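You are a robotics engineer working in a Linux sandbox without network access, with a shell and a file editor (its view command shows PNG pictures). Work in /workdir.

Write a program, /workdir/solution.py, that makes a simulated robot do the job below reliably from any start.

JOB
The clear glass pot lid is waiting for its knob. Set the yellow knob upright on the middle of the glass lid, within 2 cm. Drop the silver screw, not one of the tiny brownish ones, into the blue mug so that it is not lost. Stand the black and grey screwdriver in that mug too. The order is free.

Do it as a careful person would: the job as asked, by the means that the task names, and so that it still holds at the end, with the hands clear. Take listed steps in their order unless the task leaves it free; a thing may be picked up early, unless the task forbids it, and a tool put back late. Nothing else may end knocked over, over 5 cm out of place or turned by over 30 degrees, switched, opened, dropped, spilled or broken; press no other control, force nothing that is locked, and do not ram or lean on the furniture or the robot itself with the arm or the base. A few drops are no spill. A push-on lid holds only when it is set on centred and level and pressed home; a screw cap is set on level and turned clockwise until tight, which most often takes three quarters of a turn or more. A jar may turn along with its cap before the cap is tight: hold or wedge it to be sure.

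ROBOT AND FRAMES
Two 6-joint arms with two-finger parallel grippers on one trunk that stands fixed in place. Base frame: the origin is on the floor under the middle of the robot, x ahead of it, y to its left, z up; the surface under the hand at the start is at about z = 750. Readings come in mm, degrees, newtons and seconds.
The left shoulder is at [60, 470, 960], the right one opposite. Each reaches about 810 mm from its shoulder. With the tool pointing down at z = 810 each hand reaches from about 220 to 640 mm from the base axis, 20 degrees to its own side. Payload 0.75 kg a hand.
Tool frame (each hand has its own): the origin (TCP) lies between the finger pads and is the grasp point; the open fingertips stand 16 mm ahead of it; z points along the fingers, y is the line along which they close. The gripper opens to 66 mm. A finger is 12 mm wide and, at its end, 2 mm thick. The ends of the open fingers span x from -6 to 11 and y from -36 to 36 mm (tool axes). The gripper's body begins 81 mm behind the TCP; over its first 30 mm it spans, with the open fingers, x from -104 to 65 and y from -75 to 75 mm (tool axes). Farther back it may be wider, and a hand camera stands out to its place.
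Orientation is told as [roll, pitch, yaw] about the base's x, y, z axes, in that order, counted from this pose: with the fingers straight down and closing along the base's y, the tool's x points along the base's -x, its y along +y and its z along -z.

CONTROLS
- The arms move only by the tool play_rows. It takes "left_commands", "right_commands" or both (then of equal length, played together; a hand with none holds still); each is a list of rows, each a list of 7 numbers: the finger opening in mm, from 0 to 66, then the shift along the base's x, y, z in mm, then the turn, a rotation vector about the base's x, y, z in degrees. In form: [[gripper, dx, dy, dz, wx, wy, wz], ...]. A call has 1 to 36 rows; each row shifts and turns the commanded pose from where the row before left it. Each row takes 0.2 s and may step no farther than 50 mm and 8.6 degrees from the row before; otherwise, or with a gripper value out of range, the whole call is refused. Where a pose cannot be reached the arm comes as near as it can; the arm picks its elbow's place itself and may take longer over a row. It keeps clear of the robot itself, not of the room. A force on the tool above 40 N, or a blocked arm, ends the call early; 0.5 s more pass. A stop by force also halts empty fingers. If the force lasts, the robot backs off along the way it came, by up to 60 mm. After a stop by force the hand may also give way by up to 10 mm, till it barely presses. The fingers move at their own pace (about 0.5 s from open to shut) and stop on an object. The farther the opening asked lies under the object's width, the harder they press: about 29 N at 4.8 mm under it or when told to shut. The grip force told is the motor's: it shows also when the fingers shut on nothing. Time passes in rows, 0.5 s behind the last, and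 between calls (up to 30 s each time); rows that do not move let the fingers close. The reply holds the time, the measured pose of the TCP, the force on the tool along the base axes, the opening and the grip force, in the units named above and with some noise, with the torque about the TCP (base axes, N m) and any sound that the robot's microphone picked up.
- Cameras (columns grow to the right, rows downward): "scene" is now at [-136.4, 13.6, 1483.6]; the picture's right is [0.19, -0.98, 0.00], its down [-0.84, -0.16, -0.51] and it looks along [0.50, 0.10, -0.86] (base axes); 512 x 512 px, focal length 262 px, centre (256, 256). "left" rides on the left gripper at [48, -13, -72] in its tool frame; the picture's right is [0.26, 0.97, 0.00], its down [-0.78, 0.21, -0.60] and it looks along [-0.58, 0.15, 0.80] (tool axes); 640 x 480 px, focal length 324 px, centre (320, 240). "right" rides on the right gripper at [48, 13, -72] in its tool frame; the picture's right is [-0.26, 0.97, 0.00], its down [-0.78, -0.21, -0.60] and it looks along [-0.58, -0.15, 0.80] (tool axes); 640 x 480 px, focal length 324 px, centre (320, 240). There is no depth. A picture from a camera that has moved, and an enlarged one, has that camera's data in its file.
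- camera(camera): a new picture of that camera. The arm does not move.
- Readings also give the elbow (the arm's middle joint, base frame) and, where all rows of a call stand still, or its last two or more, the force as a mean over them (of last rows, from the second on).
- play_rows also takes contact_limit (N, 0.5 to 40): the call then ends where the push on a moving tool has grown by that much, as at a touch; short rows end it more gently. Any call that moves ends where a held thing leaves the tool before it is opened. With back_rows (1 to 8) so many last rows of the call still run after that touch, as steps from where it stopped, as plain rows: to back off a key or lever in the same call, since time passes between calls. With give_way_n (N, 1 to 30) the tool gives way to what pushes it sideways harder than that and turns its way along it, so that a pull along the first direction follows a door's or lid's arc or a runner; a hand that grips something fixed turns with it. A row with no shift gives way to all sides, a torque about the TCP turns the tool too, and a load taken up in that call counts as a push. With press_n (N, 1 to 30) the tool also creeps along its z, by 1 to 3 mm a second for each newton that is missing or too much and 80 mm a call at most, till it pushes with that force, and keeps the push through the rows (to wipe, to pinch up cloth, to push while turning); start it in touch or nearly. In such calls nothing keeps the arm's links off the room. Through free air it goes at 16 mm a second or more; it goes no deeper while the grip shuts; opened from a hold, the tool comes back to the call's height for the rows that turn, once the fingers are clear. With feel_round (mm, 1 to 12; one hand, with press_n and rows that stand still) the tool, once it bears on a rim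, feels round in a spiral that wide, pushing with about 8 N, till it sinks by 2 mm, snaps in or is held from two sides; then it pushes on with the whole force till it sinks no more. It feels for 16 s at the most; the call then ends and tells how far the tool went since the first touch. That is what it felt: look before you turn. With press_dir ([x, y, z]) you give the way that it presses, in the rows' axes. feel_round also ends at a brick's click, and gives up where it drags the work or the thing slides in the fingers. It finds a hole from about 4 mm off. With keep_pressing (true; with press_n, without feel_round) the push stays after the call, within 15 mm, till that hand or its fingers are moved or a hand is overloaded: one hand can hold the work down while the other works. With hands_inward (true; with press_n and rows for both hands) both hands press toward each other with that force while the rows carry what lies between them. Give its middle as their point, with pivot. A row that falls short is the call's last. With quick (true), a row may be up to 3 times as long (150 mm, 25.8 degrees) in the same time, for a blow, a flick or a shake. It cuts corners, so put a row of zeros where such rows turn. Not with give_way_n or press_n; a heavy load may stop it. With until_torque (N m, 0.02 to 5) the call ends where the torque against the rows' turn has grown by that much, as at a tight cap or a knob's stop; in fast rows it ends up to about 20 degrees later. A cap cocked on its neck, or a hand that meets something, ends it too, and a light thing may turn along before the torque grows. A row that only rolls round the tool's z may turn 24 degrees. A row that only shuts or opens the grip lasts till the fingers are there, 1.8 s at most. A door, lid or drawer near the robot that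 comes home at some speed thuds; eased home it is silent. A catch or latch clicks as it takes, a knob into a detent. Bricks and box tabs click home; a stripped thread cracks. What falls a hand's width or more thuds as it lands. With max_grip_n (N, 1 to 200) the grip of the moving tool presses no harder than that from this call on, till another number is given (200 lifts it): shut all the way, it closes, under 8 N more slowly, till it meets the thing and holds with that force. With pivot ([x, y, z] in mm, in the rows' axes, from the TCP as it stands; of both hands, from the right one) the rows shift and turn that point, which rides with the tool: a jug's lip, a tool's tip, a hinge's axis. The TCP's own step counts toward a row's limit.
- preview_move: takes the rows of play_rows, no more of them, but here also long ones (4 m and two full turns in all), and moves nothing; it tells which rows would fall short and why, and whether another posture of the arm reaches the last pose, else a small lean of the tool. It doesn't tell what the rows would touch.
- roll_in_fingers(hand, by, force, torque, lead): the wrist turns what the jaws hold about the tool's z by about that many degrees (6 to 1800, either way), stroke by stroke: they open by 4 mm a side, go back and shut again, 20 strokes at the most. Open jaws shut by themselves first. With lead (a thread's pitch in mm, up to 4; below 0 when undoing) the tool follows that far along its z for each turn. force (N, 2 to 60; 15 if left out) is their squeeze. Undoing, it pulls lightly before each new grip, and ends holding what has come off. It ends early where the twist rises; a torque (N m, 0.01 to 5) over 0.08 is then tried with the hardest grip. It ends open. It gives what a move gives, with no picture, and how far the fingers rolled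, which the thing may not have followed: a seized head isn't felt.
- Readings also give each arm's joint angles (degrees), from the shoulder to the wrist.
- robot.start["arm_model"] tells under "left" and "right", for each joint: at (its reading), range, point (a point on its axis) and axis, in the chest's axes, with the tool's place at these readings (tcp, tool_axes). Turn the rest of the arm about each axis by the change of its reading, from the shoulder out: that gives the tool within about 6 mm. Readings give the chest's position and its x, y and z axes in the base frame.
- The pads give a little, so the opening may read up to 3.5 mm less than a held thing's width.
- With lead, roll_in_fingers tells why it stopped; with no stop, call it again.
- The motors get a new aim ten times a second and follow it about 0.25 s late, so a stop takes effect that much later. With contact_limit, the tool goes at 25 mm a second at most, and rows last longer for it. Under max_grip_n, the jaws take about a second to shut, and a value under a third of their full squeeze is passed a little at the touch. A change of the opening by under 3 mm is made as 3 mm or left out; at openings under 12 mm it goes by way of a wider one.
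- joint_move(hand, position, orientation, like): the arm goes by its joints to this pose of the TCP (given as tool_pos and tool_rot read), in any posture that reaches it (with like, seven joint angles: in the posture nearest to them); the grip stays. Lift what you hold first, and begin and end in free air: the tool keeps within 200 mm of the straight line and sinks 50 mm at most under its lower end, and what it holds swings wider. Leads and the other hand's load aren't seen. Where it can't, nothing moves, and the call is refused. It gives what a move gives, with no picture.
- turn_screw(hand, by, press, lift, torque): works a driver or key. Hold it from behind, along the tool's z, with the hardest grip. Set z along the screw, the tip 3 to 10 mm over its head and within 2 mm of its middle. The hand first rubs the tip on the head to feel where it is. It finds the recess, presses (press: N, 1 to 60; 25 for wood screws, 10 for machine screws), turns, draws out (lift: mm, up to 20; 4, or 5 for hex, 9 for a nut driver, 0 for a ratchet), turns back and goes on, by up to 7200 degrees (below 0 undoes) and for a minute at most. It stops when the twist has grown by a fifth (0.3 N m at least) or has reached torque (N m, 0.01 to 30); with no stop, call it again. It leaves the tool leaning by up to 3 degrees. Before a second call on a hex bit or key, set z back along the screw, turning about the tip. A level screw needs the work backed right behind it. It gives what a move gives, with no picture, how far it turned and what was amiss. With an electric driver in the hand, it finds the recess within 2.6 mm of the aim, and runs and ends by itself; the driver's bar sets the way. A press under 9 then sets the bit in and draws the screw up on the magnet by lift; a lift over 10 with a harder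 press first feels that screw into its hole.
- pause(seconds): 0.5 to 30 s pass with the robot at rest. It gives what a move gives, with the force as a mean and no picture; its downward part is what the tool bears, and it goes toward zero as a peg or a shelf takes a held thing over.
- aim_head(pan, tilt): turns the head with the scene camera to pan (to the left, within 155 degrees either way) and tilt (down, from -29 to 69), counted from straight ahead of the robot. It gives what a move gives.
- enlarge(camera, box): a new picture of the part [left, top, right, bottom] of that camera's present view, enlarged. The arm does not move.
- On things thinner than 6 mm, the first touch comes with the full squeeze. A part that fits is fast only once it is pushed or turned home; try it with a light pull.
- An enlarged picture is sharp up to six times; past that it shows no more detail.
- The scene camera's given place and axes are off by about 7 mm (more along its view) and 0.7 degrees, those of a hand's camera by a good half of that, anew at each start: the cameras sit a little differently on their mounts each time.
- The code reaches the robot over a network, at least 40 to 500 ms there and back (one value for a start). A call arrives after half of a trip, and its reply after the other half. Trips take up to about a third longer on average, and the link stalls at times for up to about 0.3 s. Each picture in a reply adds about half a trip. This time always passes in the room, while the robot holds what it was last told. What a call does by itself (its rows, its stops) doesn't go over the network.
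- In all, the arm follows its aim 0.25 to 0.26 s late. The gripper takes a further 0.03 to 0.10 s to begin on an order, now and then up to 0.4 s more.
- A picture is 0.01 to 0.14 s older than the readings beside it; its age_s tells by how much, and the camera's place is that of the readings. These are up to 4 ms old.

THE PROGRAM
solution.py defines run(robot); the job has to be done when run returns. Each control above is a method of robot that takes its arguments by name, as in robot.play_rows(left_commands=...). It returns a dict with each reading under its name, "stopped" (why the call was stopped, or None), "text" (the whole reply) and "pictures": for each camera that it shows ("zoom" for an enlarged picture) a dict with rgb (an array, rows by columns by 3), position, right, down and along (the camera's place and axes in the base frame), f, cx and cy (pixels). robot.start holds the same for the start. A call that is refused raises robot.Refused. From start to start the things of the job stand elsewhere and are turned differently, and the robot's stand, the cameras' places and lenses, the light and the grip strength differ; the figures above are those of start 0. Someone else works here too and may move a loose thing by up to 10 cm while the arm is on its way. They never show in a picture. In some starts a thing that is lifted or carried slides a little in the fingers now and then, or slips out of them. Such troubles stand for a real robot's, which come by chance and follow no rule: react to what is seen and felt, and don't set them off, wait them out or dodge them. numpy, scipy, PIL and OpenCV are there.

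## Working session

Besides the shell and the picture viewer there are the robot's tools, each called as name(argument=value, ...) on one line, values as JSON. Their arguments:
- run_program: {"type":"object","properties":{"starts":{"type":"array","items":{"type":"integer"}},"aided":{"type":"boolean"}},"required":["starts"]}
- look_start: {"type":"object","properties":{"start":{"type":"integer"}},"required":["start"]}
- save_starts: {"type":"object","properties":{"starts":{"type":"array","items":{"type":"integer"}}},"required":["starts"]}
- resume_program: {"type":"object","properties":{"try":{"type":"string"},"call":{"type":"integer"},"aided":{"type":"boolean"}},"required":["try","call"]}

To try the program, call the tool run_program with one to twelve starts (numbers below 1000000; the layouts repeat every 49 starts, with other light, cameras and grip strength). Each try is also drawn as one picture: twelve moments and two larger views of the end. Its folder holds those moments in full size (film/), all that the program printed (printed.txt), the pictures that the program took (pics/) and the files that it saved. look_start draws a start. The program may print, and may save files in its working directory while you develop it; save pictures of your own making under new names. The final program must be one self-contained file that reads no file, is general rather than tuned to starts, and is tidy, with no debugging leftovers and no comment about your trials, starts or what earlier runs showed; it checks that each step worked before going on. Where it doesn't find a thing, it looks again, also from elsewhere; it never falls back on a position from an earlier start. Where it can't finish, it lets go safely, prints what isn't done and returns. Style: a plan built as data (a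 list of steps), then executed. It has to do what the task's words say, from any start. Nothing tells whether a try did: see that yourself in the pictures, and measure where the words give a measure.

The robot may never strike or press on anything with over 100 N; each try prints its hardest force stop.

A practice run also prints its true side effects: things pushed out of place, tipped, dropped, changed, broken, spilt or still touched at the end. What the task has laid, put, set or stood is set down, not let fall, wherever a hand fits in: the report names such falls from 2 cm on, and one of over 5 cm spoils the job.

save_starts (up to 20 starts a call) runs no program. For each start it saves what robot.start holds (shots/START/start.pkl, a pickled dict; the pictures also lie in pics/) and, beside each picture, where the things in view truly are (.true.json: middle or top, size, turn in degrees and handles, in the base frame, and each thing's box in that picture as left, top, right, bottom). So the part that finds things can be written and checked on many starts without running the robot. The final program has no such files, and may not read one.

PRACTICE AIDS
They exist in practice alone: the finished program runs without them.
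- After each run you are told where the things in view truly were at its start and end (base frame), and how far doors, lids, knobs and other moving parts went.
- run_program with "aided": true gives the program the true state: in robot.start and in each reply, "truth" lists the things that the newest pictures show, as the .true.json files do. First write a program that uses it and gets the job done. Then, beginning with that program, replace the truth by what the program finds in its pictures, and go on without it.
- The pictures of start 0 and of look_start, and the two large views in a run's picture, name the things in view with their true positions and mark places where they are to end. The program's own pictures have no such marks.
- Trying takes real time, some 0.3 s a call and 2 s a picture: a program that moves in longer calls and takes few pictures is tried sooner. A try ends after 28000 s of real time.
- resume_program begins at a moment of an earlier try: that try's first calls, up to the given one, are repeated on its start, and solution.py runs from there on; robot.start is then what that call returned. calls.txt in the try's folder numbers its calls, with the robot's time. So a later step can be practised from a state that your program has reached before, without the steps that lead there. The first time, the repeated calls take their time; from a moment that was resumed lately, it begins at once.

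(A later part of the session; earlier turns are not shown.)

```bash
cd /workdir && ls && wc -l src/*.py && cat src/a_base.py src/b_arm.py
```

```text
__pycache__
dev
mk.sh
pics
runs
shots
solution.py
src
start0
view
   62 src/a_base.py
  216 src/b_arm.py
  130 src/c_pics.py
  137 src/d_find.py
   98 src/e_room.py
  164 src/f_job.py
  303 src/g_steps.py
   43 src/h_plan.py
 1153 total
"""Put the knob on the glass lid, and the silver screw and the screwdriver into the mug.

The head camera surveys the bench, the hand cameras guide the last centimetres, and heights are
found by touch. Lengths are in mm and angles in degrees, in the base frame unless said otherwise.
"""
from dataclasses import dataclass, replace
from itertools import product

import cv2
import numpy as np
from scipy import ndimage
from scipy.spatial.transform import Rotation

TABLE = 750.0
UP = np.array([0.0, 0.0, 1.0])
FINGERS_DOWN = np.diag([-1.0, 1.0, -1.0])
TIP = 16.0                              # fingertips ahead of the TCP
PINCH = np.array([3.0, 0.0, TIP])       # middle of the fingertips, in tool axes
WIDE = 66.0
TRAVEL = TABLE + 160                    # TCP height that clears everything within reach
BENCH, BENCH_HALF = np.array([470.0, 60.0, TABLE]), np.array([300.0, 520.0])
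DECK_FRONT, DECK_TOP = 176.0, 835.0     # the robot's own deck overhangs the bench


class Trouble(Exception):
    """A step did not work; the plan decides whether to try it again."""


# ---------------------------------------------------------------- geometry

def turn(vector):
    return Rotation.from_rotvec(vector, degrees=True).as_matrix()


def turn_vector(matrix):
    return Rotation.from_matrix(matrix).as_rotvec(degrees=True)


def heading(angle):
    return np.array([np.cos(np.radians(angle)), np.sin(np.radians(angle)), 0.0])


def bearing(vector):
    return np.degrees(np.arctan2(vector[1], vector[0]))


def at_height(point, z):
    return np.array([point[0], point[1], z], float)


def flat_distance(a, b):
    return float(np.hypot(a[0] - b[0], a[1] - b[1]))


def wrapped(angle):
    return (angle + 180) % 360 - 180


def tool_frame(yaw, pitch=0.0, roll=0.0):
    """Fingers down, then leant forward by pitch and to the left by roll, then turned by yaw."""
    return Rotation.from_euler("ZXY", [yaw, roll, -pitch], degrees=True).as_matrix() @ FINGERS_DOWN


# ---------------------------------------------------------------- arms

def eased(count):
    return (1 - np.cos(np.linspace(0, np.pi, count + 1)[1:])) / 2


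class Chain:
    """Kinematics of one arm, from the model that the robot gives at the start."""

    MOVING = [0, 1, 3, 4, 5, 6]
    MIN_ELBOW = 30.0

    def __init__(self, start, name):
        model = start["arm_model"][name]
        chest = np.array(start["chest position"])
        self.zero = np.array(model["at"])[self.MOVING]
        self.points = np.array(model["point"])[self.MOVING] + chest
        self.axes = np.array(model["axis"])[self.MOVING]
        self.axes /= np.linalg.norm(self.axes, axis=1, keepdims=True)
        self.low, self.high = np.array(model["range"])[self.MOVING].T + [[4.0], [-4.0]]
        self.low[2] = self.MIN_ELBOW
        self.tcp = np.array(model["tcp"]) + chest
        self.frame = Rotation.from_matrix(np.array(model["tool_axes"]).T).as_matrix()
        self.shoulder = self.points[1]

    def links(self, joints):
        """The tool's pose, and each joint's axis and a point on it."""
        rot, shift, axes, points = np.eye(3), np.zeros(3), [], []
        for axis, point, step in zip(self.axes, self.points, turn(self.axes * (joints - self.zero)[:, None])):
            axes.append(rot @ axis)
            points.append(rot @ point + shift)
            shift = shift + rot @ (point - step @ point)
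            rot = rot @ step
        return rot @ self.tcp + shift, rot @ self.frame, np.array(axes), np.array(points)

    def pose(self, joints):
        return self.links(joints)[:2]

    def solve(self, pos, rot, seed):
        """The joint angles near the seed that give this pose, or None."""
        joints = np.array(seed, float)
        for _ in range(40):
            p, r, axes, points = self.links(joints)
            error = np.r_[pos - p, 3 * turn_vector(rot @ r.T)]
            if np.abs(error).max() < 0.03:
                return joints
            jac = np.vstack([np.radians(np.cross(axes, p - points)).T, 3 * axes.T])
            step = np.linalg.solve(jac.T @ jac + 1e-3 * np.eye(6), jac.T @ error)
            joints += step * min(1.0, 25 / np.abs(step).max())
        return None

    def posture(self, pos, rot):
        """Elbow-up joint angles within the limits for this pose, or None."""
        wrist = pos - rot[:, 2] * np.linalg.norm(self.tcp - self.points[4])
        if np.linalg.norm(wrist - self.shoulder) > 600:
            return None
        azimuth = bearing(wrist - self.shoulder)
        seed = np.array([azimuth * self.axes[0, 2], 15, 90, 0, 70, 0])
        twist = turn_vector(self.pose(seed)[1].T @ rot)[2]
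        seed[5] = twist * np.sign(self.axes[5] @ self.frame[:, 2])
        joints = self.solve(pos, rot, seed)
        if joints is None:
            return None
        joints = wrapped(joints)
        return joints if self.allows(joints) else None

    def line(self, joints, pos, rot, pace):
        """The joint track of a straight move that starts and ends softly, or None."""
        start, start_rot = self.pose(joints)
        shift, spin = pos - start, turn_vector(rot @ start_rot.T)
        track = []
        for part in eased(int(1.5 * max(np.linalg.norm(shift) / pace, np.linalg.norm(spin) / 7)) + 1):
            joints = self.solve(start + part * shift, turn(part * spin) @ start_rot, joints)
            if joints is None:
                return None
            track.append(joints)
        return track

    def allows(self, joints):
        return bool(np.all(joints > self.low) and np.all(joints < self.high))


class Arm:
    """One arm. Its joints are soft, so every command leads each joint by its friction and sag."""

    FRICTION = np.array([0.16, 1.1, 0.3, 0.12, 0.12, 0.25])

    def __init__(self, robot, name):
        self.robot, self.name = robot, name
        self.chain = Chain(robot.start, name)
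        self.lead = {1: self.FRICTION.copy(), -1: -self.FRICTION}
        self.home = at_height(self.chain.shoulder, TABLE + 250) + [190, 0, 0]
        self.aim = None
        self.grip = WIDE
        self.read(robot.start)

    def read(self, reply):
        self.pos = np.array(reply[self.name + "_tool_pos"])
        angles = reply[self.name + "_tool_rot"]
        self.rot = Rotation.from_euler("xyz", angles, degrees=True).as_matrix() @ FINGERS_DOWN
        self.force = np.array(reply[self.name + "_force"])
        self.width = reply[self.name + "_width"]
        read = np.array(reply[self.name + "_joint angles"])[Chain.MOVING]
        fine = self.chain.solve(self.pos, self.rot, read)
        self.joints = fine if fine is not None and np.abs(fine - read).max() < 0.5 else read

    def command_for(self, joints, way):
        """The pose to command so that joints moving this way (-1 to 1 each) stop at these angles."""
        reach = flat_distance(self.chain.pose(joints)[0], self.chain.shoulder)
        sag = np.array([0, -0.0026 * reach, -0.4, 0, 0, 0])
        lead = (self.lead[1] * (1 + way) + self.lead[-1] * (1 - way)) / 2
        return self.chain.pose(joints + sag + lead)

    def anchor(self):
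        """Make the commanded pose known; it is unknown at the start and after a stop."""
        pos, rot = self.command_for(self.joints, np.zeros(6))
        angles = Rotation.from_matrix(rot @ FINGERS_DOWN).as_euler("xyz", degrees=True)
        self.read(self.robot.joint_move(hand=self.name, position=pos.tolist(), orientation=angles.tolist(),
                                        like=np.insert(self.joints, 2, 0).tolist()))
        self.aim = pos, rot

    def play(self, poses, **options):
        """Command these poses in turn."""
        rows, (pos, rot) = [], self.aim
        for next_pos, next_rot in poses:
            shift, spin = next_pos - pos, turn_vector(next_rot @ rot.T)
            parts = int(max(np.linalg.norm(shift) / 49, np.linalg.norm(spin) / 8.4)) + 1
            rows += [np.r_[self.grip, shift / parts, spin / parts].tolist()] * parts
            pos, rot = next_pos, next_rot
        self.aim = None
        for first in range(0, len(rows), 36):
            reply = self.robot.play_rows(**{self.name + "_commands": rows[first:first + 36]}, **options)
            self.read(reply)
            if reply["stopped"]:
                raise Trouble(f"the {self.name} arm was stopped: {reply['stopped']}")
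        self.aim = pos, rot

    def follow(self, track, learn=True):
        """Move along a track of joint angles, and ease off at its end so that nothing creeps."""
        if self.aim is None:
            self.anchor()
        poses, way, before = [], np.zeros(6), self.joints
        for joints in track:
            moved = np.abs(joints - before) > 0.04
            way = np.where(moved, np.sign(joints - before), way)
            before = np.where(moved, joints, before)
            poses.append(self.command_for(joints, way))
        self.play(poses + [poses[-1], self.command_for(track[-1], np.zeros(6))])
        if learn:
            miss = np.clip(track[-1] - self.joints, -0.6, 0.6)
            for sign in (1, -1):
                self.lead[sign] += miss * np.where(way == sign, 0.45, 0.3) * (way != 0)

    def line(self, pos, rot, pace):
        track = self.chain.line(self.joints, pos, rot, pace)
        if track is None:
            raise Trouble(f"the {self.name} arm cannot follow a line to {pos.round()}")
        return track

    def travel(self, pos, rot, pace=40.0):
        """A long, straight move in which the wrist turns the way that its limits allow."""
        goal = self.chain.posture(pos, rot)
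        if goal is None:
            raise Trouble(f"the {self.name} arm cannot reach {pos.round()}")
        shift, change = pos - self.pos, goal - self.joints
        count = int(1.5 * max(np.linalg.norm(shift) / pace, np.abs(change).max() / 7)) + 1
        track = []
        for part in eased(count):
            joints = self.joints + part * change
            straight = self.chain.solve(self.pos + part * shift, self.chain.pose(joints)[1], joints)
            track.append(straight if straight is not None and np.abs(straight - joints).max() < 25 else joints)
        self.follow(track)

    def go(self, pos, rot=None, pace=30.0, within=None):
        """Move straight to a pose; with `within`, correct until the TCP is that near to it."""
        rot = self.rot if rot is None else rot
        for _ in range(6):
            self.follow(self.line(pos, rot, pace))
            if within is None or np.linalg.norm(self.pos - pos) < within:
                break

    def set_grip(self, opening, **options):
        if self.aim is None:
            self.anchor()
        self.grip = float(opening)
        self.play([self.aim] * 3, **options)

    def rise(self, z):
        """Lift the TCP to a height, drawing it toward the shoulder if it would run out of reach."""
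        if self.pos[2] > z - 5:
            return
        inward = heading(bearing(self.chain.shoulder - self.pos))
        for pull in range(0, 100, 10):
            goal = at_height(self.pos, z) + pull * inward
            joints = self.chain.solve(goal, self.rot, self.joints)
            if joints is not None and joints[2] > Chain.MIN_ELBOW - 6:
                break
        self.go(goal)

    def park(self):
        """Go to the side, out of the head camera's way."""
        if flat_distance(self.pos, self.home) > 25:
            self.rise(TABLE + 250)
            self.travel(self.home, tool_frame(0))

    def touch_down(self, lowest):
        """Sink in small steps until something holds the hand up, then take the load off it."""
        goal, rot = self.pos.copy(), self.rot
        while goal[2] > lowest:
            goal, before = goal - 2 * UP, self.pos[2]
            self.follow(self.line(goal, rot, 30), learn=False)
            if self.pos[2] - goal[2] > 3.2 and before - self.pos[2] < 0.7:
                self.follow([self.joints], learn=False)
                return True
        return False
```

```bash
cd /workdir && cat src/c_pics.py src/d_find.py
```

```text
# ---------------------------------------------------------------- pictures

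def ramp(value, zero, one):
    return np.clip((value - zero) / (one - zero), 0, 1).astype(np.float32)


def blur(image, sigma):
    return cv2.GaussianBlur(np.asarray(image, np.float32), (0, 0), max(sigma, 0.3))


def grown(mask, radius):
    size = 2 * int(round(radius)) + 1
    return cv2.dilate(mask.astype(np.uint8), cv2.getStructuringElement(cv2.MORPH_ELLIPSE, (size, size))) > 0


@dataclass
class Picture:
    """An image with its pinhole camera. `axes` holds right, down and along as rows; `free` is
    true where the robot itself does not block the view."""

    rgb: np.ndarray
    position: np.ndarray
    axes: np.ndarray
    focal: float
    centre: np.ndarray
    free: np.ndarray = None

    @classmethod
    def of(cls, shot):
        axes = np.array([shot["right"], shot["down"], shot["along"]])
        return cls(shot["rgb"], np.array(shot["position"]), axes, shot["f"], np.array([shot["cx"], shot["cy"]]))

    def project(self, points):
        local = (np.asarray(points) - self.position) @ self.axes.T
        return self.centre + self.focal * local[..., :2] / np.maximum(local[..., 2:], 1e-3)

    def on_plane(self, point, normal):
        """Where each pixel's ray meets a plane."""
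        rows, columns = np.indices(self.rgb.shape[:2]) + 0.5
        rays = (np.dstack([columns, rows]) - self.centre) / self.focal @ self.axes[:2] + self.axes[2]
        return self.position + rays * ((point - self.position) @ normal / (rays @ normal))[..., None]

    def cast(self, points, z):
        """Slide points along their lines of sight to a height."""
        rays = points - self.position
        return self.position + rays * (z - self.position[2]) / rays[..., 2:]

    def sample(self, points, image):
        """An image's values at a 2-D array of points in space; zero where they are out of view."""
        pixels = np.clip(self.project(points) - 0.5, -9, 9999).astype(np.float32)
        return cv2.remap(np.asarray(image, np.float32), pixels, None, cv2.INTER_LINEAR)


@dataclass
class Find:
    """Where a thing was seen, which way its axis points, how well it matched (1 is perfect), and
    what share of its outline was in view."""

    point: np.ndarray
    axis: np.ndarray
    score: float
    in_view: float = 1.0

    def if_fits(self, fit, in_view):
        """Itself, if enough of the outline was in view and that part matched well; else None."""
        return self if self.in_view >= in_view and self.score >= fit * self.in_view else None


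class Overhead:
    """Part of a picture redrawn from straight above, to scale at one height, with its colours sorted."""

    def __init__(self, picture, centre, half, step):
        self.picture, self.centre, self.step = picture, np.array(centre, float), step
        ticks = [np.arange(-int(h / step), int(h / step) + 1) * step for h in np.broadcast_to(half, 2)]
        self.points = self.centre + np.stack(np.meshgrid(*ticks, [0.0], indexing="ij"), -1)[:, :, 0]
        pixels_per_step = step * picture.focal / np.linalg.norm(self.centre - picture.position)
        self.rgb = picture.sample(self.points, blur(picture.rgb, max(0.7, 0.4 * pixels_per_step)))
        self.seen = picture.sample(self.points, picture.free) > 0.99
        red, green, blue = np.moveaxis(self.rgb, -1, 0)
        self.warmth = (red - blue) / (red + blue + 8)
        self.yellow = ramp((green - blue) / (red + 8), 0.33, 0.43) * ramp(self.warmth, 0.2, 0.4)
        wooden = self.seen & (self.warmth > 0.3) & (self.yellow == 0)
        self.wood = float(np.median(self.warmth[wooden])) if wooden.sum() > 50 else 0.55
        self.blue = ramp(self.warmth, -0.15, -0.3)
        self.grey = ramp(self.warmth / self.wood, 0.75, 0.45) - self.blue

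    def away(self, point):
        return np.linalg.norm((self.points - point)[..., :2], axis=-1)

    def outline(self, profile, axis, point, margin=0):
        """The silhouette of a turned solid, as a mask with `point` at its middle."""
        across = np.linalg.svd(axis[None])[2][1:]
        angles = np.linspace(0, 2 * np.pi, 48, endpoint=False)
        circle = np.c_[np.cos(angles), np.sin(angles)] @ across
        rings = np.array([point + along * axis + radius * circle for along, radius in profile])
        cells = (self.picture.cast(rings, point[2]) - point)[..., 1::-1] / self.step
        half = (np.abs(cells).max((0, 1)) + margin).astype(int) + 1
        mask = np.zeros(2 * half[::-1] + 1, np.uint8)
        fine = cv2.resize(mask, None, fx=3, fy=3)
        for pair in zip(cells, cells[1:]):
            corners = np.round(3 * (np.vstack(pair) + half) + 1).astype(np.int32)
            cv2.fillConvexPoly(fine, cv2.convexHull(corners), 255)
        return cv2.resize(fine, mask.shape[::-1], interpolation=cv2.INTER_AREA).astype(np.float32) / 255

    def match(self, colour, profile, axes, softness, scales=(1,), reach=np.inf):
        """The place and axis at which a turned solid's outline best fits the edges of a colour."""
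        sigma = softness / self.step
        edges = (colour - blur(colour * self.seen, sigma) / (blur(self.seen, sigma) + 1e-3)) * self.seen
        allowed = self.away(self.centre) <= reach
        finds = []
        for axis, scale in product(axes, scales):
            mask = self.outline(np.array(profile) * scale, axis, self.centre, margin=3 * sigma)
            ideal = mask - blur(mask, sigma)
            kernel = blur(ideal, sigma / 4)
            scores = cv2.filter2D(edges, -1, kernel / (kernel * ideal).sum(), borderType=cv2.BORDER_CONSTANT)
            cell = np.unravel_index(np.argmax(scores * allowed), scores.shape)
            finds.append((scores[cell], cell, axis, kernel * ideal))
        score, cell, axis, weights = max(finds, key=lambda find: find[0])
        in_view = cv2.filter2D(np.float32(self.seen), -1, weights / weights.sum(), borderType=cv2.BORDER_CONSTANT)
        return Find(self.points[cell], axis, float(score), float(in_view[cell]))

    def blobs(self, mask):
        """Each connected patch of a mask, as (window into the view, patch within the window)."""
        labels, _ = ndimage.label(mask & self.seen)
        pad = int(8 / self.step) + 1
        for index, box in enumerate(ndimage.find_objects(labels), 1):
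            window = tuple(slice(max(side.start - pad, 0), side.stop + pad) for side in box)
            yield window, labels[window] == index


# ---------------------------------------------------------------- finding the things
# A profile lists (distance along the axis, radius). Each finder takes a picture, the middle of
# the area to search and its half size, and returns a Find or None.

KNOB = [(-3, 26), (3, 25)]
LID = [(0, 79.5), (1, 79.5)]
MUG_MOUTH = [(-0.5, 39.5), (0, 39.5)]
SCREW = [(-1.8, 2.4), (-0.3, 3.9), (1.4, 3.9), (1.5, 1.9), (11.5, 1.9), (13.3, 1.1)]
BUTT = 144.0
DRIVER = [(along - BUTT, radius) for along, radius in [
    (0, 7), (5, 12), (20, 14), (45, 14), (66, 12), (82, 10), (88, 10), (99, 13), (105, 12.5),
    (109, 8), (109.1, 2.8), (218, 2.8), (225, 0.8)]]
SCALES = np.arange(0.92, 1.11, 0.02)
LID_TOP = TABLE + 22
MUG_TOP, MUG_FLOOR = TABLE + 95, TABLE + 6


def level_axes(middle, span, step):
    return [heading(middle + offset) for offset in np.arange(-span, span + 0.1, step)]


def find_knob(picture, near, half, foot=TABLE):
    """The knob's disc; the axis runs along its ridge."""
    view = Overhead(picture, at_height(near, foot + 3), half, 1.0)
    yellow = view.yellow.copy()
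    for window, patch in view.blobs(yellow > 0.5):
        if patch.sum() > 3600:
            yellow[window][grown(patch, 3)] = 0
    knob = view.match(yellow, KNOB, [UP], 5, SCALES).if_fits(0.55, 0.3)
    if not knob:
        return None
    top = Overhead(picture, knob.point + 14 * UP, 24, 0.4)
    inner = (top.away(knob.point) < 17) & ~grown(~top.seen | (blur(top.yellow, 4) < 0.3), 3)
    slopes = np.stack(np.gradient(blur(top.rgb, 1.5), axis=(0, 1)), -1)[inner].reshape(-1, 2)
    slopes = slopes / np.sqrt(np.linalg.norm(slopes, axis=1, keepdims=True) + 0.5)
    knob.axis = np.r_[np.linalg.eigh(slopes.T @ slopes)[1][:, 0], 0]
    return knob


def find_lid(picture, near, half, scales=SCALES):
    view = Overhead(picture, at_height(near, TABLE + 2), half, 1.5)
    view.seen &= ~grown(view.yellow > 0.5, 3)
    return view.match(ramp(view.warmth / view.wood, 0.92, 0.55), LID, [UP], 8, scales).if_fits(0.5, 0.18)


def find_mug(picture, near, half):
    """The middle of the mug's mouth: a pale disc edged with blue."""
    view = Overhead(picture, at_height(near, MUG_TOP), half, 1.0)
    by_blue = ndimage.distance_transform_edt(view.blue < 0.5) < 85
    return view.match(view.grey * by_blue, MUG_MOUTH, [UP], 6, SCALES).if_fits(0.55, 0.3)


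def find_driver(picture, near, half):
    """The lying screwdriver, by the place on its shaft where it is gripped; the axis points to its tip."""
    wide = Overhead(picture, at_height(near, TABLE + 12), np.add(half, 100), 3.0)
    rough = wide.match(wide.grey, DRIVER, level_axes(0, 180, 4), 9)
    close = Overhead(picture, rough.point, 160, 1.0)
    return close.match(close.grey, DRIVER, level_axes(bearing(rough.axis), 5, 1), 4, reach=20).if_fits(0.55, 0.4)


def find_held_driver(picture, grip, axis, hinge):
    """The screwdriver in the fingers, which may have let it swing about the line along which they close."""
    view = Overhead(picture, grip, 260, 1.5)
    axes = [turn(hinge * angle) @ axis for angle in range(-24, 49, 2)]
    return view.match(view.grey, DRIVER, axes, 5, reach=45).if_fits(0.3, 0.5)


def find_standing_driver(picture, mug):
    """The screwdriver's collar and shaft, sticking out of the mug."""
    view = Overhead(picture, at_height(mug.point, MUG_FLOOR + BUTT - 4), 220, 1.5)
    axes = [UP] + [turn(tilt * axis) @ UP for tilt in range(6, 31, 4) for axis in level_axes(0, 180, 240 / tilt)]
    driver = view.match(view.grey, DRIVER[6:], axes, 5, reach=65)
    return driver.if_fits(0.3, 0.5) if flat_distance(driver.point - BUTT * driver.axis, mug.point) < 50 else None


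def speck_in_mug(picture, mug):
    """How strongly the most marked speck stands out from the mug's plain floor."""
    view = Overhead(picture, at_height(mug.point, MUG_FLOOR + 4), 50, 0.5)
    through_mouth = np.linalg.norm((picture.cast(view.points, MUG_TOP) - mug.point)[..., :2], axis=-1) < 32
    floor = view.seen & through_mouth & (view.away(mug.point) < 40)
    slopes = np.gradient(blur(np.log(view.rgb.mean(-1) + 8), 1.2))
    xx, xy, yy = (blur(a * b, 4) for a, b in [slopes[:1] * 2, slopes, slopes[1:] * 2])
    weaker_way = (xx + yy) / 2 - np.hypot((xx - yy) / 2, xy)
    return float(np.sqrt(weaker_way[floor].max(initial=0)) / view.step)


def screw_spots(picture, near, half):
    """Small grey patches that lie free on the wood, the most silvery first."""
    view = Overhead(picture, at_height(near, TABLE + 7), half, 0.7)
    shrunk = np.uint8(200 * np.clip(view.warmth[::4, ::4], 0, 1))
    around = cv2.resize(cv2.medianBlur(shrunk, 11), view.warmth.shape[::-1]) / 200
    paleness = 1 - view.warmth / np.maximum(around, 0.8 * view.wood)
    wooden = view.seen & (paleness < 0.25) & (view.yellow < 0.5)
    spots = []
    for window, patch in view.blobs(paleness > 0.35):
        amount = np.minimum(paleness[window][patch], 1).sum() * view.step ** 2
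        if 8 < amount < 110 and view.blue[window][patch].mean() < 0.1:
            ring = grown(patch, 6 / view.step) & ~grown(patch, 2 / view.step)
            if wooden[window][ring].mean() > 0.7 and view.seen[window][grown(patch, 2)].all():
                spots.append(Find(view.points[window][patch].mean(0), UP, float(amount)))
    return sorted(spots, key=lambda spot: -spot.score)


def screw_at(picture, spot):
    """The screw's head, from close by; the axis points from the head to the tip."""
    finds = []
    for height, axes in [(13.3, [-UP]), (1.8, [UP]), (3.8, [axis - 0.17 * UP for axis in level_axes(0, 180, 10)])]:
        view = Overhead(picture, picture.cast(spot, TABLE + height), 22, 0.25)
        finds.append(view.match(view.grey, SCREW, [axis / np.linalg.norm(axis) for axis in axes], 1.5, reach=12))
    return max(finds, key=lambda find: find.score)


def find_screw(picture, near, half):
    """The silver screw; the brownish ones make much smaller and fainter spots."""
    spots = screw_spots(picture, near, half)
    return spots[0] if spots and spots[0].score > 30 else None


def find_screw_closely(picture, near, half):
    """The silver screw by its outline, in a hand camera's picture."""
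    finds = [screw_at(picture, spot.point) for spot in screw_spots(picture, near, half)[:4] if spot.score > 26]
    return max((find for find in finds if find.score > 0.5), key=lambda find: find.score, default=None)


def fingertip_corners(picture, opening):
    """The inner corner of each fingertip that is next to the camera, in a picture given in tool axes."""
    view = Overhead(picture, [0, 0, TIP], [20, opening / 2 + 25], 0.25)
    labels, _ = ndimage.label(ndimage.binary_opening(view.grey > 0.5, iterations=2))
    corners = []
    for side in (1, -1):
        root = labels.flat[np.argmin(view.away([-6, side * (opening / 2 + 12), 0]))]
        finger = view.points[labels == root] * [1, side, 1]
        front = finger[np.argmax(finger[:, 0] - 0.3 * finger[:, 1]), 0]
        corners.append([front, side * finger[finger[:, 0] > front - 5, 1].min(), TIP])
    return np.array(corners)
```

```bash
cd /workdir && cat src/e_room.py src/f_job.py
```

```text
# ---------------------------------------------------------------- cameras and free space

def gripper_points(opening):
    """Points on the outside of the fingers, the rail, the camera and its bracket, in tool axes."""
    points = []
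    for back in range(0, 97, 12):
        depth, outer = 6 + 0.2 * back, min(opening / 2 + 2 + 0.45 * back, 75)
        points += product([PINCH[0] - depth, PINCH[0] + depth], [-outer, outer], [TIP - back])
    points += product([-30, 30], [-75, -40, 40, 75], [-78, -110])
    points += product([-104, -70], [-30, 0, 30], [-81, -110])
    points += product([35, 68], [-34, 0, 34], [-60, -110])
    return np.array(points, float)


class Eyes:
    """The head camera and the two hand cameras."""

    TILE_FOCAL = 1150

    def __init__(self, robot):
        self.robot = robot
        robot.aim_head(pan=5, tilt=52)
        self.whole = Picture.of(robot.camera(camera="scene")["pictures"]["scene"])
        self.mount_errors = {"left": [], "right": []}

    def head(self, centre, half):
        """A sharp picture of an area, stitched from enlargements."""
        corners = [centre + np.r_[half * np.array(signs), 0] for signs in product([-1, 1], repeat=2)]
        size = np.array(self.whole.rgb.shape[1::-1])
        pixels = np.clip(self.whole.project(corners), 0, size)
        low, high = pixels.min(0), pixels.max(0)
        side = round(size[0] * self.whole.focal / self.TILE_FOCAL)
        count = np.clip(np.ceil((high - low) / side - 0.25), 1, size // side).astype(int)
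        left, top = np.clip((low + high - count * side) // 2, 0, size - count * side).astype(int).tolist()
        tiles = [[self.robot.enlarge(camera="scene", box=[x, y, x + side, y + side])["pictures"]["zoom"]
                  for x in range(left, left + count[0] * side, side)]
                 for y in range(top, top + count[1] * side, side)]
        picture = Picture.of(tiles[0][0])
        picture.rgb = np.vstack([np.hstack([tile["rgb"] for tile in row]) for row in tiles])
        picture.free = picture.on_plane(DECK_TOP * UP, UP)[..., 0] > DECK_FRONT
        return picture

    def hand(self, arm):
        """A picture from a hand, its camera's place corrected by where the fingertips show in it."""
        shot = Picture.of(self.robot.camera(camera=arm.name)["pictures"][arm.name])
        local = replace(shot, position=(shot.position - arm.pos) @ arm.rot, axes=shot.axes @ arm.rot,
                        free=np.ones(shot.rgb.shape[:2], bool))
        errors = self.mount_errors[arm.name]
        if arm.grip > 20:
            first, second = fingertip_corners(local, arm.width)
            scale = arm.width / max(first[1] - second[1], 1)
            error = PINCH + [5, 0, 0] - scale * ((first + second) / 2 - local.position) - local.position
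            if abs(first[0] - second[0]) < 1.1 and np.abs(error).max() < 13:
                errors.append(error)
        error = np.median(errors, axis=0) if errors else np.zeros(3)
        local.position = local.position + error
        x, y, _ = np.moveaxis(local.on_plane(TIP * UP, UP), -1, 0)
        margin, outward = (1.5 if errors else 6), np.abs(y) - arm.width / 2
        between = (outward < -margin) & (arm.width > 20)
        free = between | (x > PINCH[0] + 5 + margin - 0.2 * np.maximum(outward, 0))
        return replace(shot, position=shot.position + arm.rot @ error, free=free)


class Room:
    """How far each point over the bench is from anything, judged from one head picture.

    Whatever is not wood is taken to be as tall as its outline allows. `low` lists things
    known to be lower than that, as (middle, radius, height)."""

    STEP, TALLEST = 4.0, 105

    def __init__(self, picture, low=()):
        view = Overhead(picture, BENCH, BENCH_HALF + 120, self.STEP)
        taken = (view.grey + view.blue + view.yellow) * view.seen > 0.4
        self.origin = view.points[0, 0]
        column, layers = np.ones_like(taken), []
        for height in np.arange(0, self.TALLEST + 30, self.STEP):
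            cells = self.cells(picture.cast(view.points + height * UP, TABLE), taken.shape)
            column = column & taken[cells] & (height < self.TALLEST)
            for middle, radius, top in low:
                if height >= top:
                    column &= view.away(middle) > radius
            layers.append(column | (view.points[..., 0] < DECK_FRONT) & (TABLE + height < DECK_TOP))
        self.distance = ndimage.distance_transform_edt(~np.dstack(layers)) * self.STEP

    def cells(self, points, shape):
        index = np.round((points - self.origin) / self.STEP).astype(int)
        return tuple(np.clip(index[..., k], 0, length - 1) for k, length in enumerate(shape))

    def clearance(self, points):
        return self.distance[self.cells(points, self.distance.shape)]

    def crowding(self, pos, rot, opening):
        """A cost that grows as the gripper in this pose comes near things."""
        gaps = self.clearance(pos + gripper_points(opening) @ rot.T)
        return float(12 * (ramp(gaps, 24, 0) ** 2).sum())


# ---------------------------------------------------------------- skills that the steps share

YAWS = range(-180, 180, 15)
# Where a hand searches from: degrees from straight ahead toward the middle, and distance from its shoulder.
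SEARCH = [(0, 190), (40, 220), (62, 340), (68, 470), (50, 540), (48, 430), (30, 340), (0, 330), (8, 470), (30, 510)]


@dataclass
class Load:
    """What a hand holds: where and how it was taken, where it is to go, and its place in tool axes."""

    arm: Arm
    least_width: float
    pos: np.ndarray
    angles: tuple
    carried_at: float
    target: Find
    offset: np.ndarray


class Job:
    def __init__(self, robot):
        self.arms = [Arm(robot, "left"), Arm(robot, "right")]
        self.eyes = Eyes(robot)
        self.setbacks = (Trouble, robot.Refused)
        self.picture = None
        self.load = None
        self.screw_in_mug = False

    def survey(self):
        for arm in self.arms:
            arm.park()
        self.picture = self.eyes.head(BENCH, BENCH_HALF)

    def locate(self, finder, what, closely=None):
        """Find a thing in the last survey; failing that, search the bench with the hands' cameras.

        A small thing has a finder of its own for that, and is sought from lower down."""
        find = finder(self.picture, BENCH, BENCH_HALF)
        for arm in self.arms:
            for angle, reach in SEARCH:
                if find:
                    break
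                yaw, arm.grip = -angle * np.sign(arm.chain.shoulder[1]), WIDE
                spot = at_height(arm.chain.shoulder + reach * heading(yaw), TABLE + (165 if closely else 270))
                rot = tool_frame(yaw, 0 if reach < 450 else 15)
                arm.travel(spot, rot)
                find = (closely or finder)(self.eyes.hand(arm), spot + 80 * heading(yaw), 200)
            arm.park()
        if not find:
            raise Trouble(f"the {what} is nowhere to be seen")
        return find

    def nearest_arm(self, point):
        return min(self.arms, key=lambda arm: flat_distance(arm.chain.shoulder, point))

    def room(self, *cleared):
        """The free space in the last survey, leaving out (middle, radius) of things to be gripped."""
        lid = find_lid(self.picture, BENCH, BENCH_HALF)
        low = [(middle, radius, 0) for middle, radius in cleared]
        return Room(self.picture, low + ([(lid.point, 90, 34)] if lid else []))

    def choose(self, arm, pos, choices, cost, hover=TRAVEL, slack=20):
        """The cheapest (cost, angles) with which the arm can bring the TCP down onto a place, or None."""
        azimuth = bearing(pos - arm.chain.shoulder)
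        ranked = sorted((cost(angles) + (wrapped(angles[0] - azimuth) / 90) ** 2, angles) for angles in choices)
        for price, angles in ranked:
            rot, far = tool_frame(*angles), pos + slack * heading(azimuth)
            postures = (arm.chain.posture(point, rot) for point in (far, look_from(far, rot, hover), pos))
            if all(joints is not None and abs(joints[5]) < 166 and joints[4] > 15 for joints in postures):
                return price, angles
        return None

    def home_in(self, arm, finder, what, find, rot, heights):
        """Look at a thing from each height in turn, and return where it is by the arm's own readings.

        If it has been moved, a loaded hand follows it; an empty one must plan its grasp anew."""
        arm.rise(min(heights[0], TRAVEL))
        move, allowed = arm.travel, 45
        for height in heights:
            for _ in range(3 if self.load else 1):
                move(look_from(find.point, rot, height), rot)
                self.check_load()
                before, find = find, finder(self.eyes.hand(arm), find.point, 140 if self.load else 70)
                if not find or flat_distance(find.point, before.point) < allowed:
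                    break
            if not find or flat_distance(find.point, before.point) >= allowed:
                raise Trouble(f"the {what} is not where it was")
            move, allowed = arm.go, 20
        return find

    def take(self, arm, what, find, target, widths, angles, carried_at):
        """Feel for what is under the open fingers, shut them, and lift the thing a little."""
        if not arm.touch_down(arm.pos[2] - 24):
            raise Trouble(f"the fingers found nothing under the {what}")
        arm.set_grip(0)
        if not widths[0] < arm.width < widths[1]:
            raise Trouble(f"the fingers missed the {what}")
        offset = (find.point - arm.pos) @ arm.rot * [1, 0, 1]
        self.load = Load(arm, widths[0], arm.pos, angles, carried_at, target, offset)
        arm.go(arm.pos + 25 * UP, pace=8)
        self.check_load()

    def check_load(self):
        if self.load and self.load.arm.width < self.load.least_width:
            self.load = None
            raise Trouble("the load slipped out of the fingers")

    def release(self, opening):
        self.check_load()
        self.load.arm.set_grip(opening)
        self.load = None

    def lay_down(self, pos, rot):
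        """Lower the load until it rests, let go, and draw the hand back."""
        arm = self.load.arm
        arm.go(pos + 28 * UP, rot)
        arm.go(pos + 10 * UP, rot, pace=10, within=3)
        self.check_load()
        if not arm.touch_down(pos[2] - 30):
            raise Trouble("nothing was there to set the load on")
        self.release(arm.width + 20)
        arm.go(arm.pos - 40 * arm.rot[:, 2], pace=12)

    def put_back(self):
        """Set the load down where it was taken from."""
        load, rot = self.load, tool_frame(*self.load.angles)
        load.arm.set_grip(0)
        self.check_load()
        load.arm.rise(load.carried_at)
        load.arm.travel(look_from(load.pos, rot, load.carried_at), rot)
        self.lay_down(load.pos, rot)

    def start_afresh(self):
        """Get both hands empty and clear of the bench, and survey it."""
        for _ in range(4):
            try:
                if self.load:
                    self.put_back()
                for arm in self.arms:
                    if arm.grip == 0:
                        arm.set_grip(min(arm.width + 14, WIDE))
                return self.survey()
            except self.setbacks as setback:
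                print(f"Setback: {setback}.")


def look_from(point, rot, height):
    """The TCP's place at a height from which a point lies ahead of the fingers, well in the camera's view."""
    back = (height - point[2]) / -rot[2, 2]
    return at_height(point - back * rot[:, 2] + 0.15 * back * rot[:, 0], height)


def pinching(point, rot):
    """The TCP's place that puts the middle of the fingertips at a point."""
    return point - rot @ PINCH


def leaning(angles):
    return (angles[1] / 10) ** 2 + 2 * (angles[2] / 10) ** 2
```

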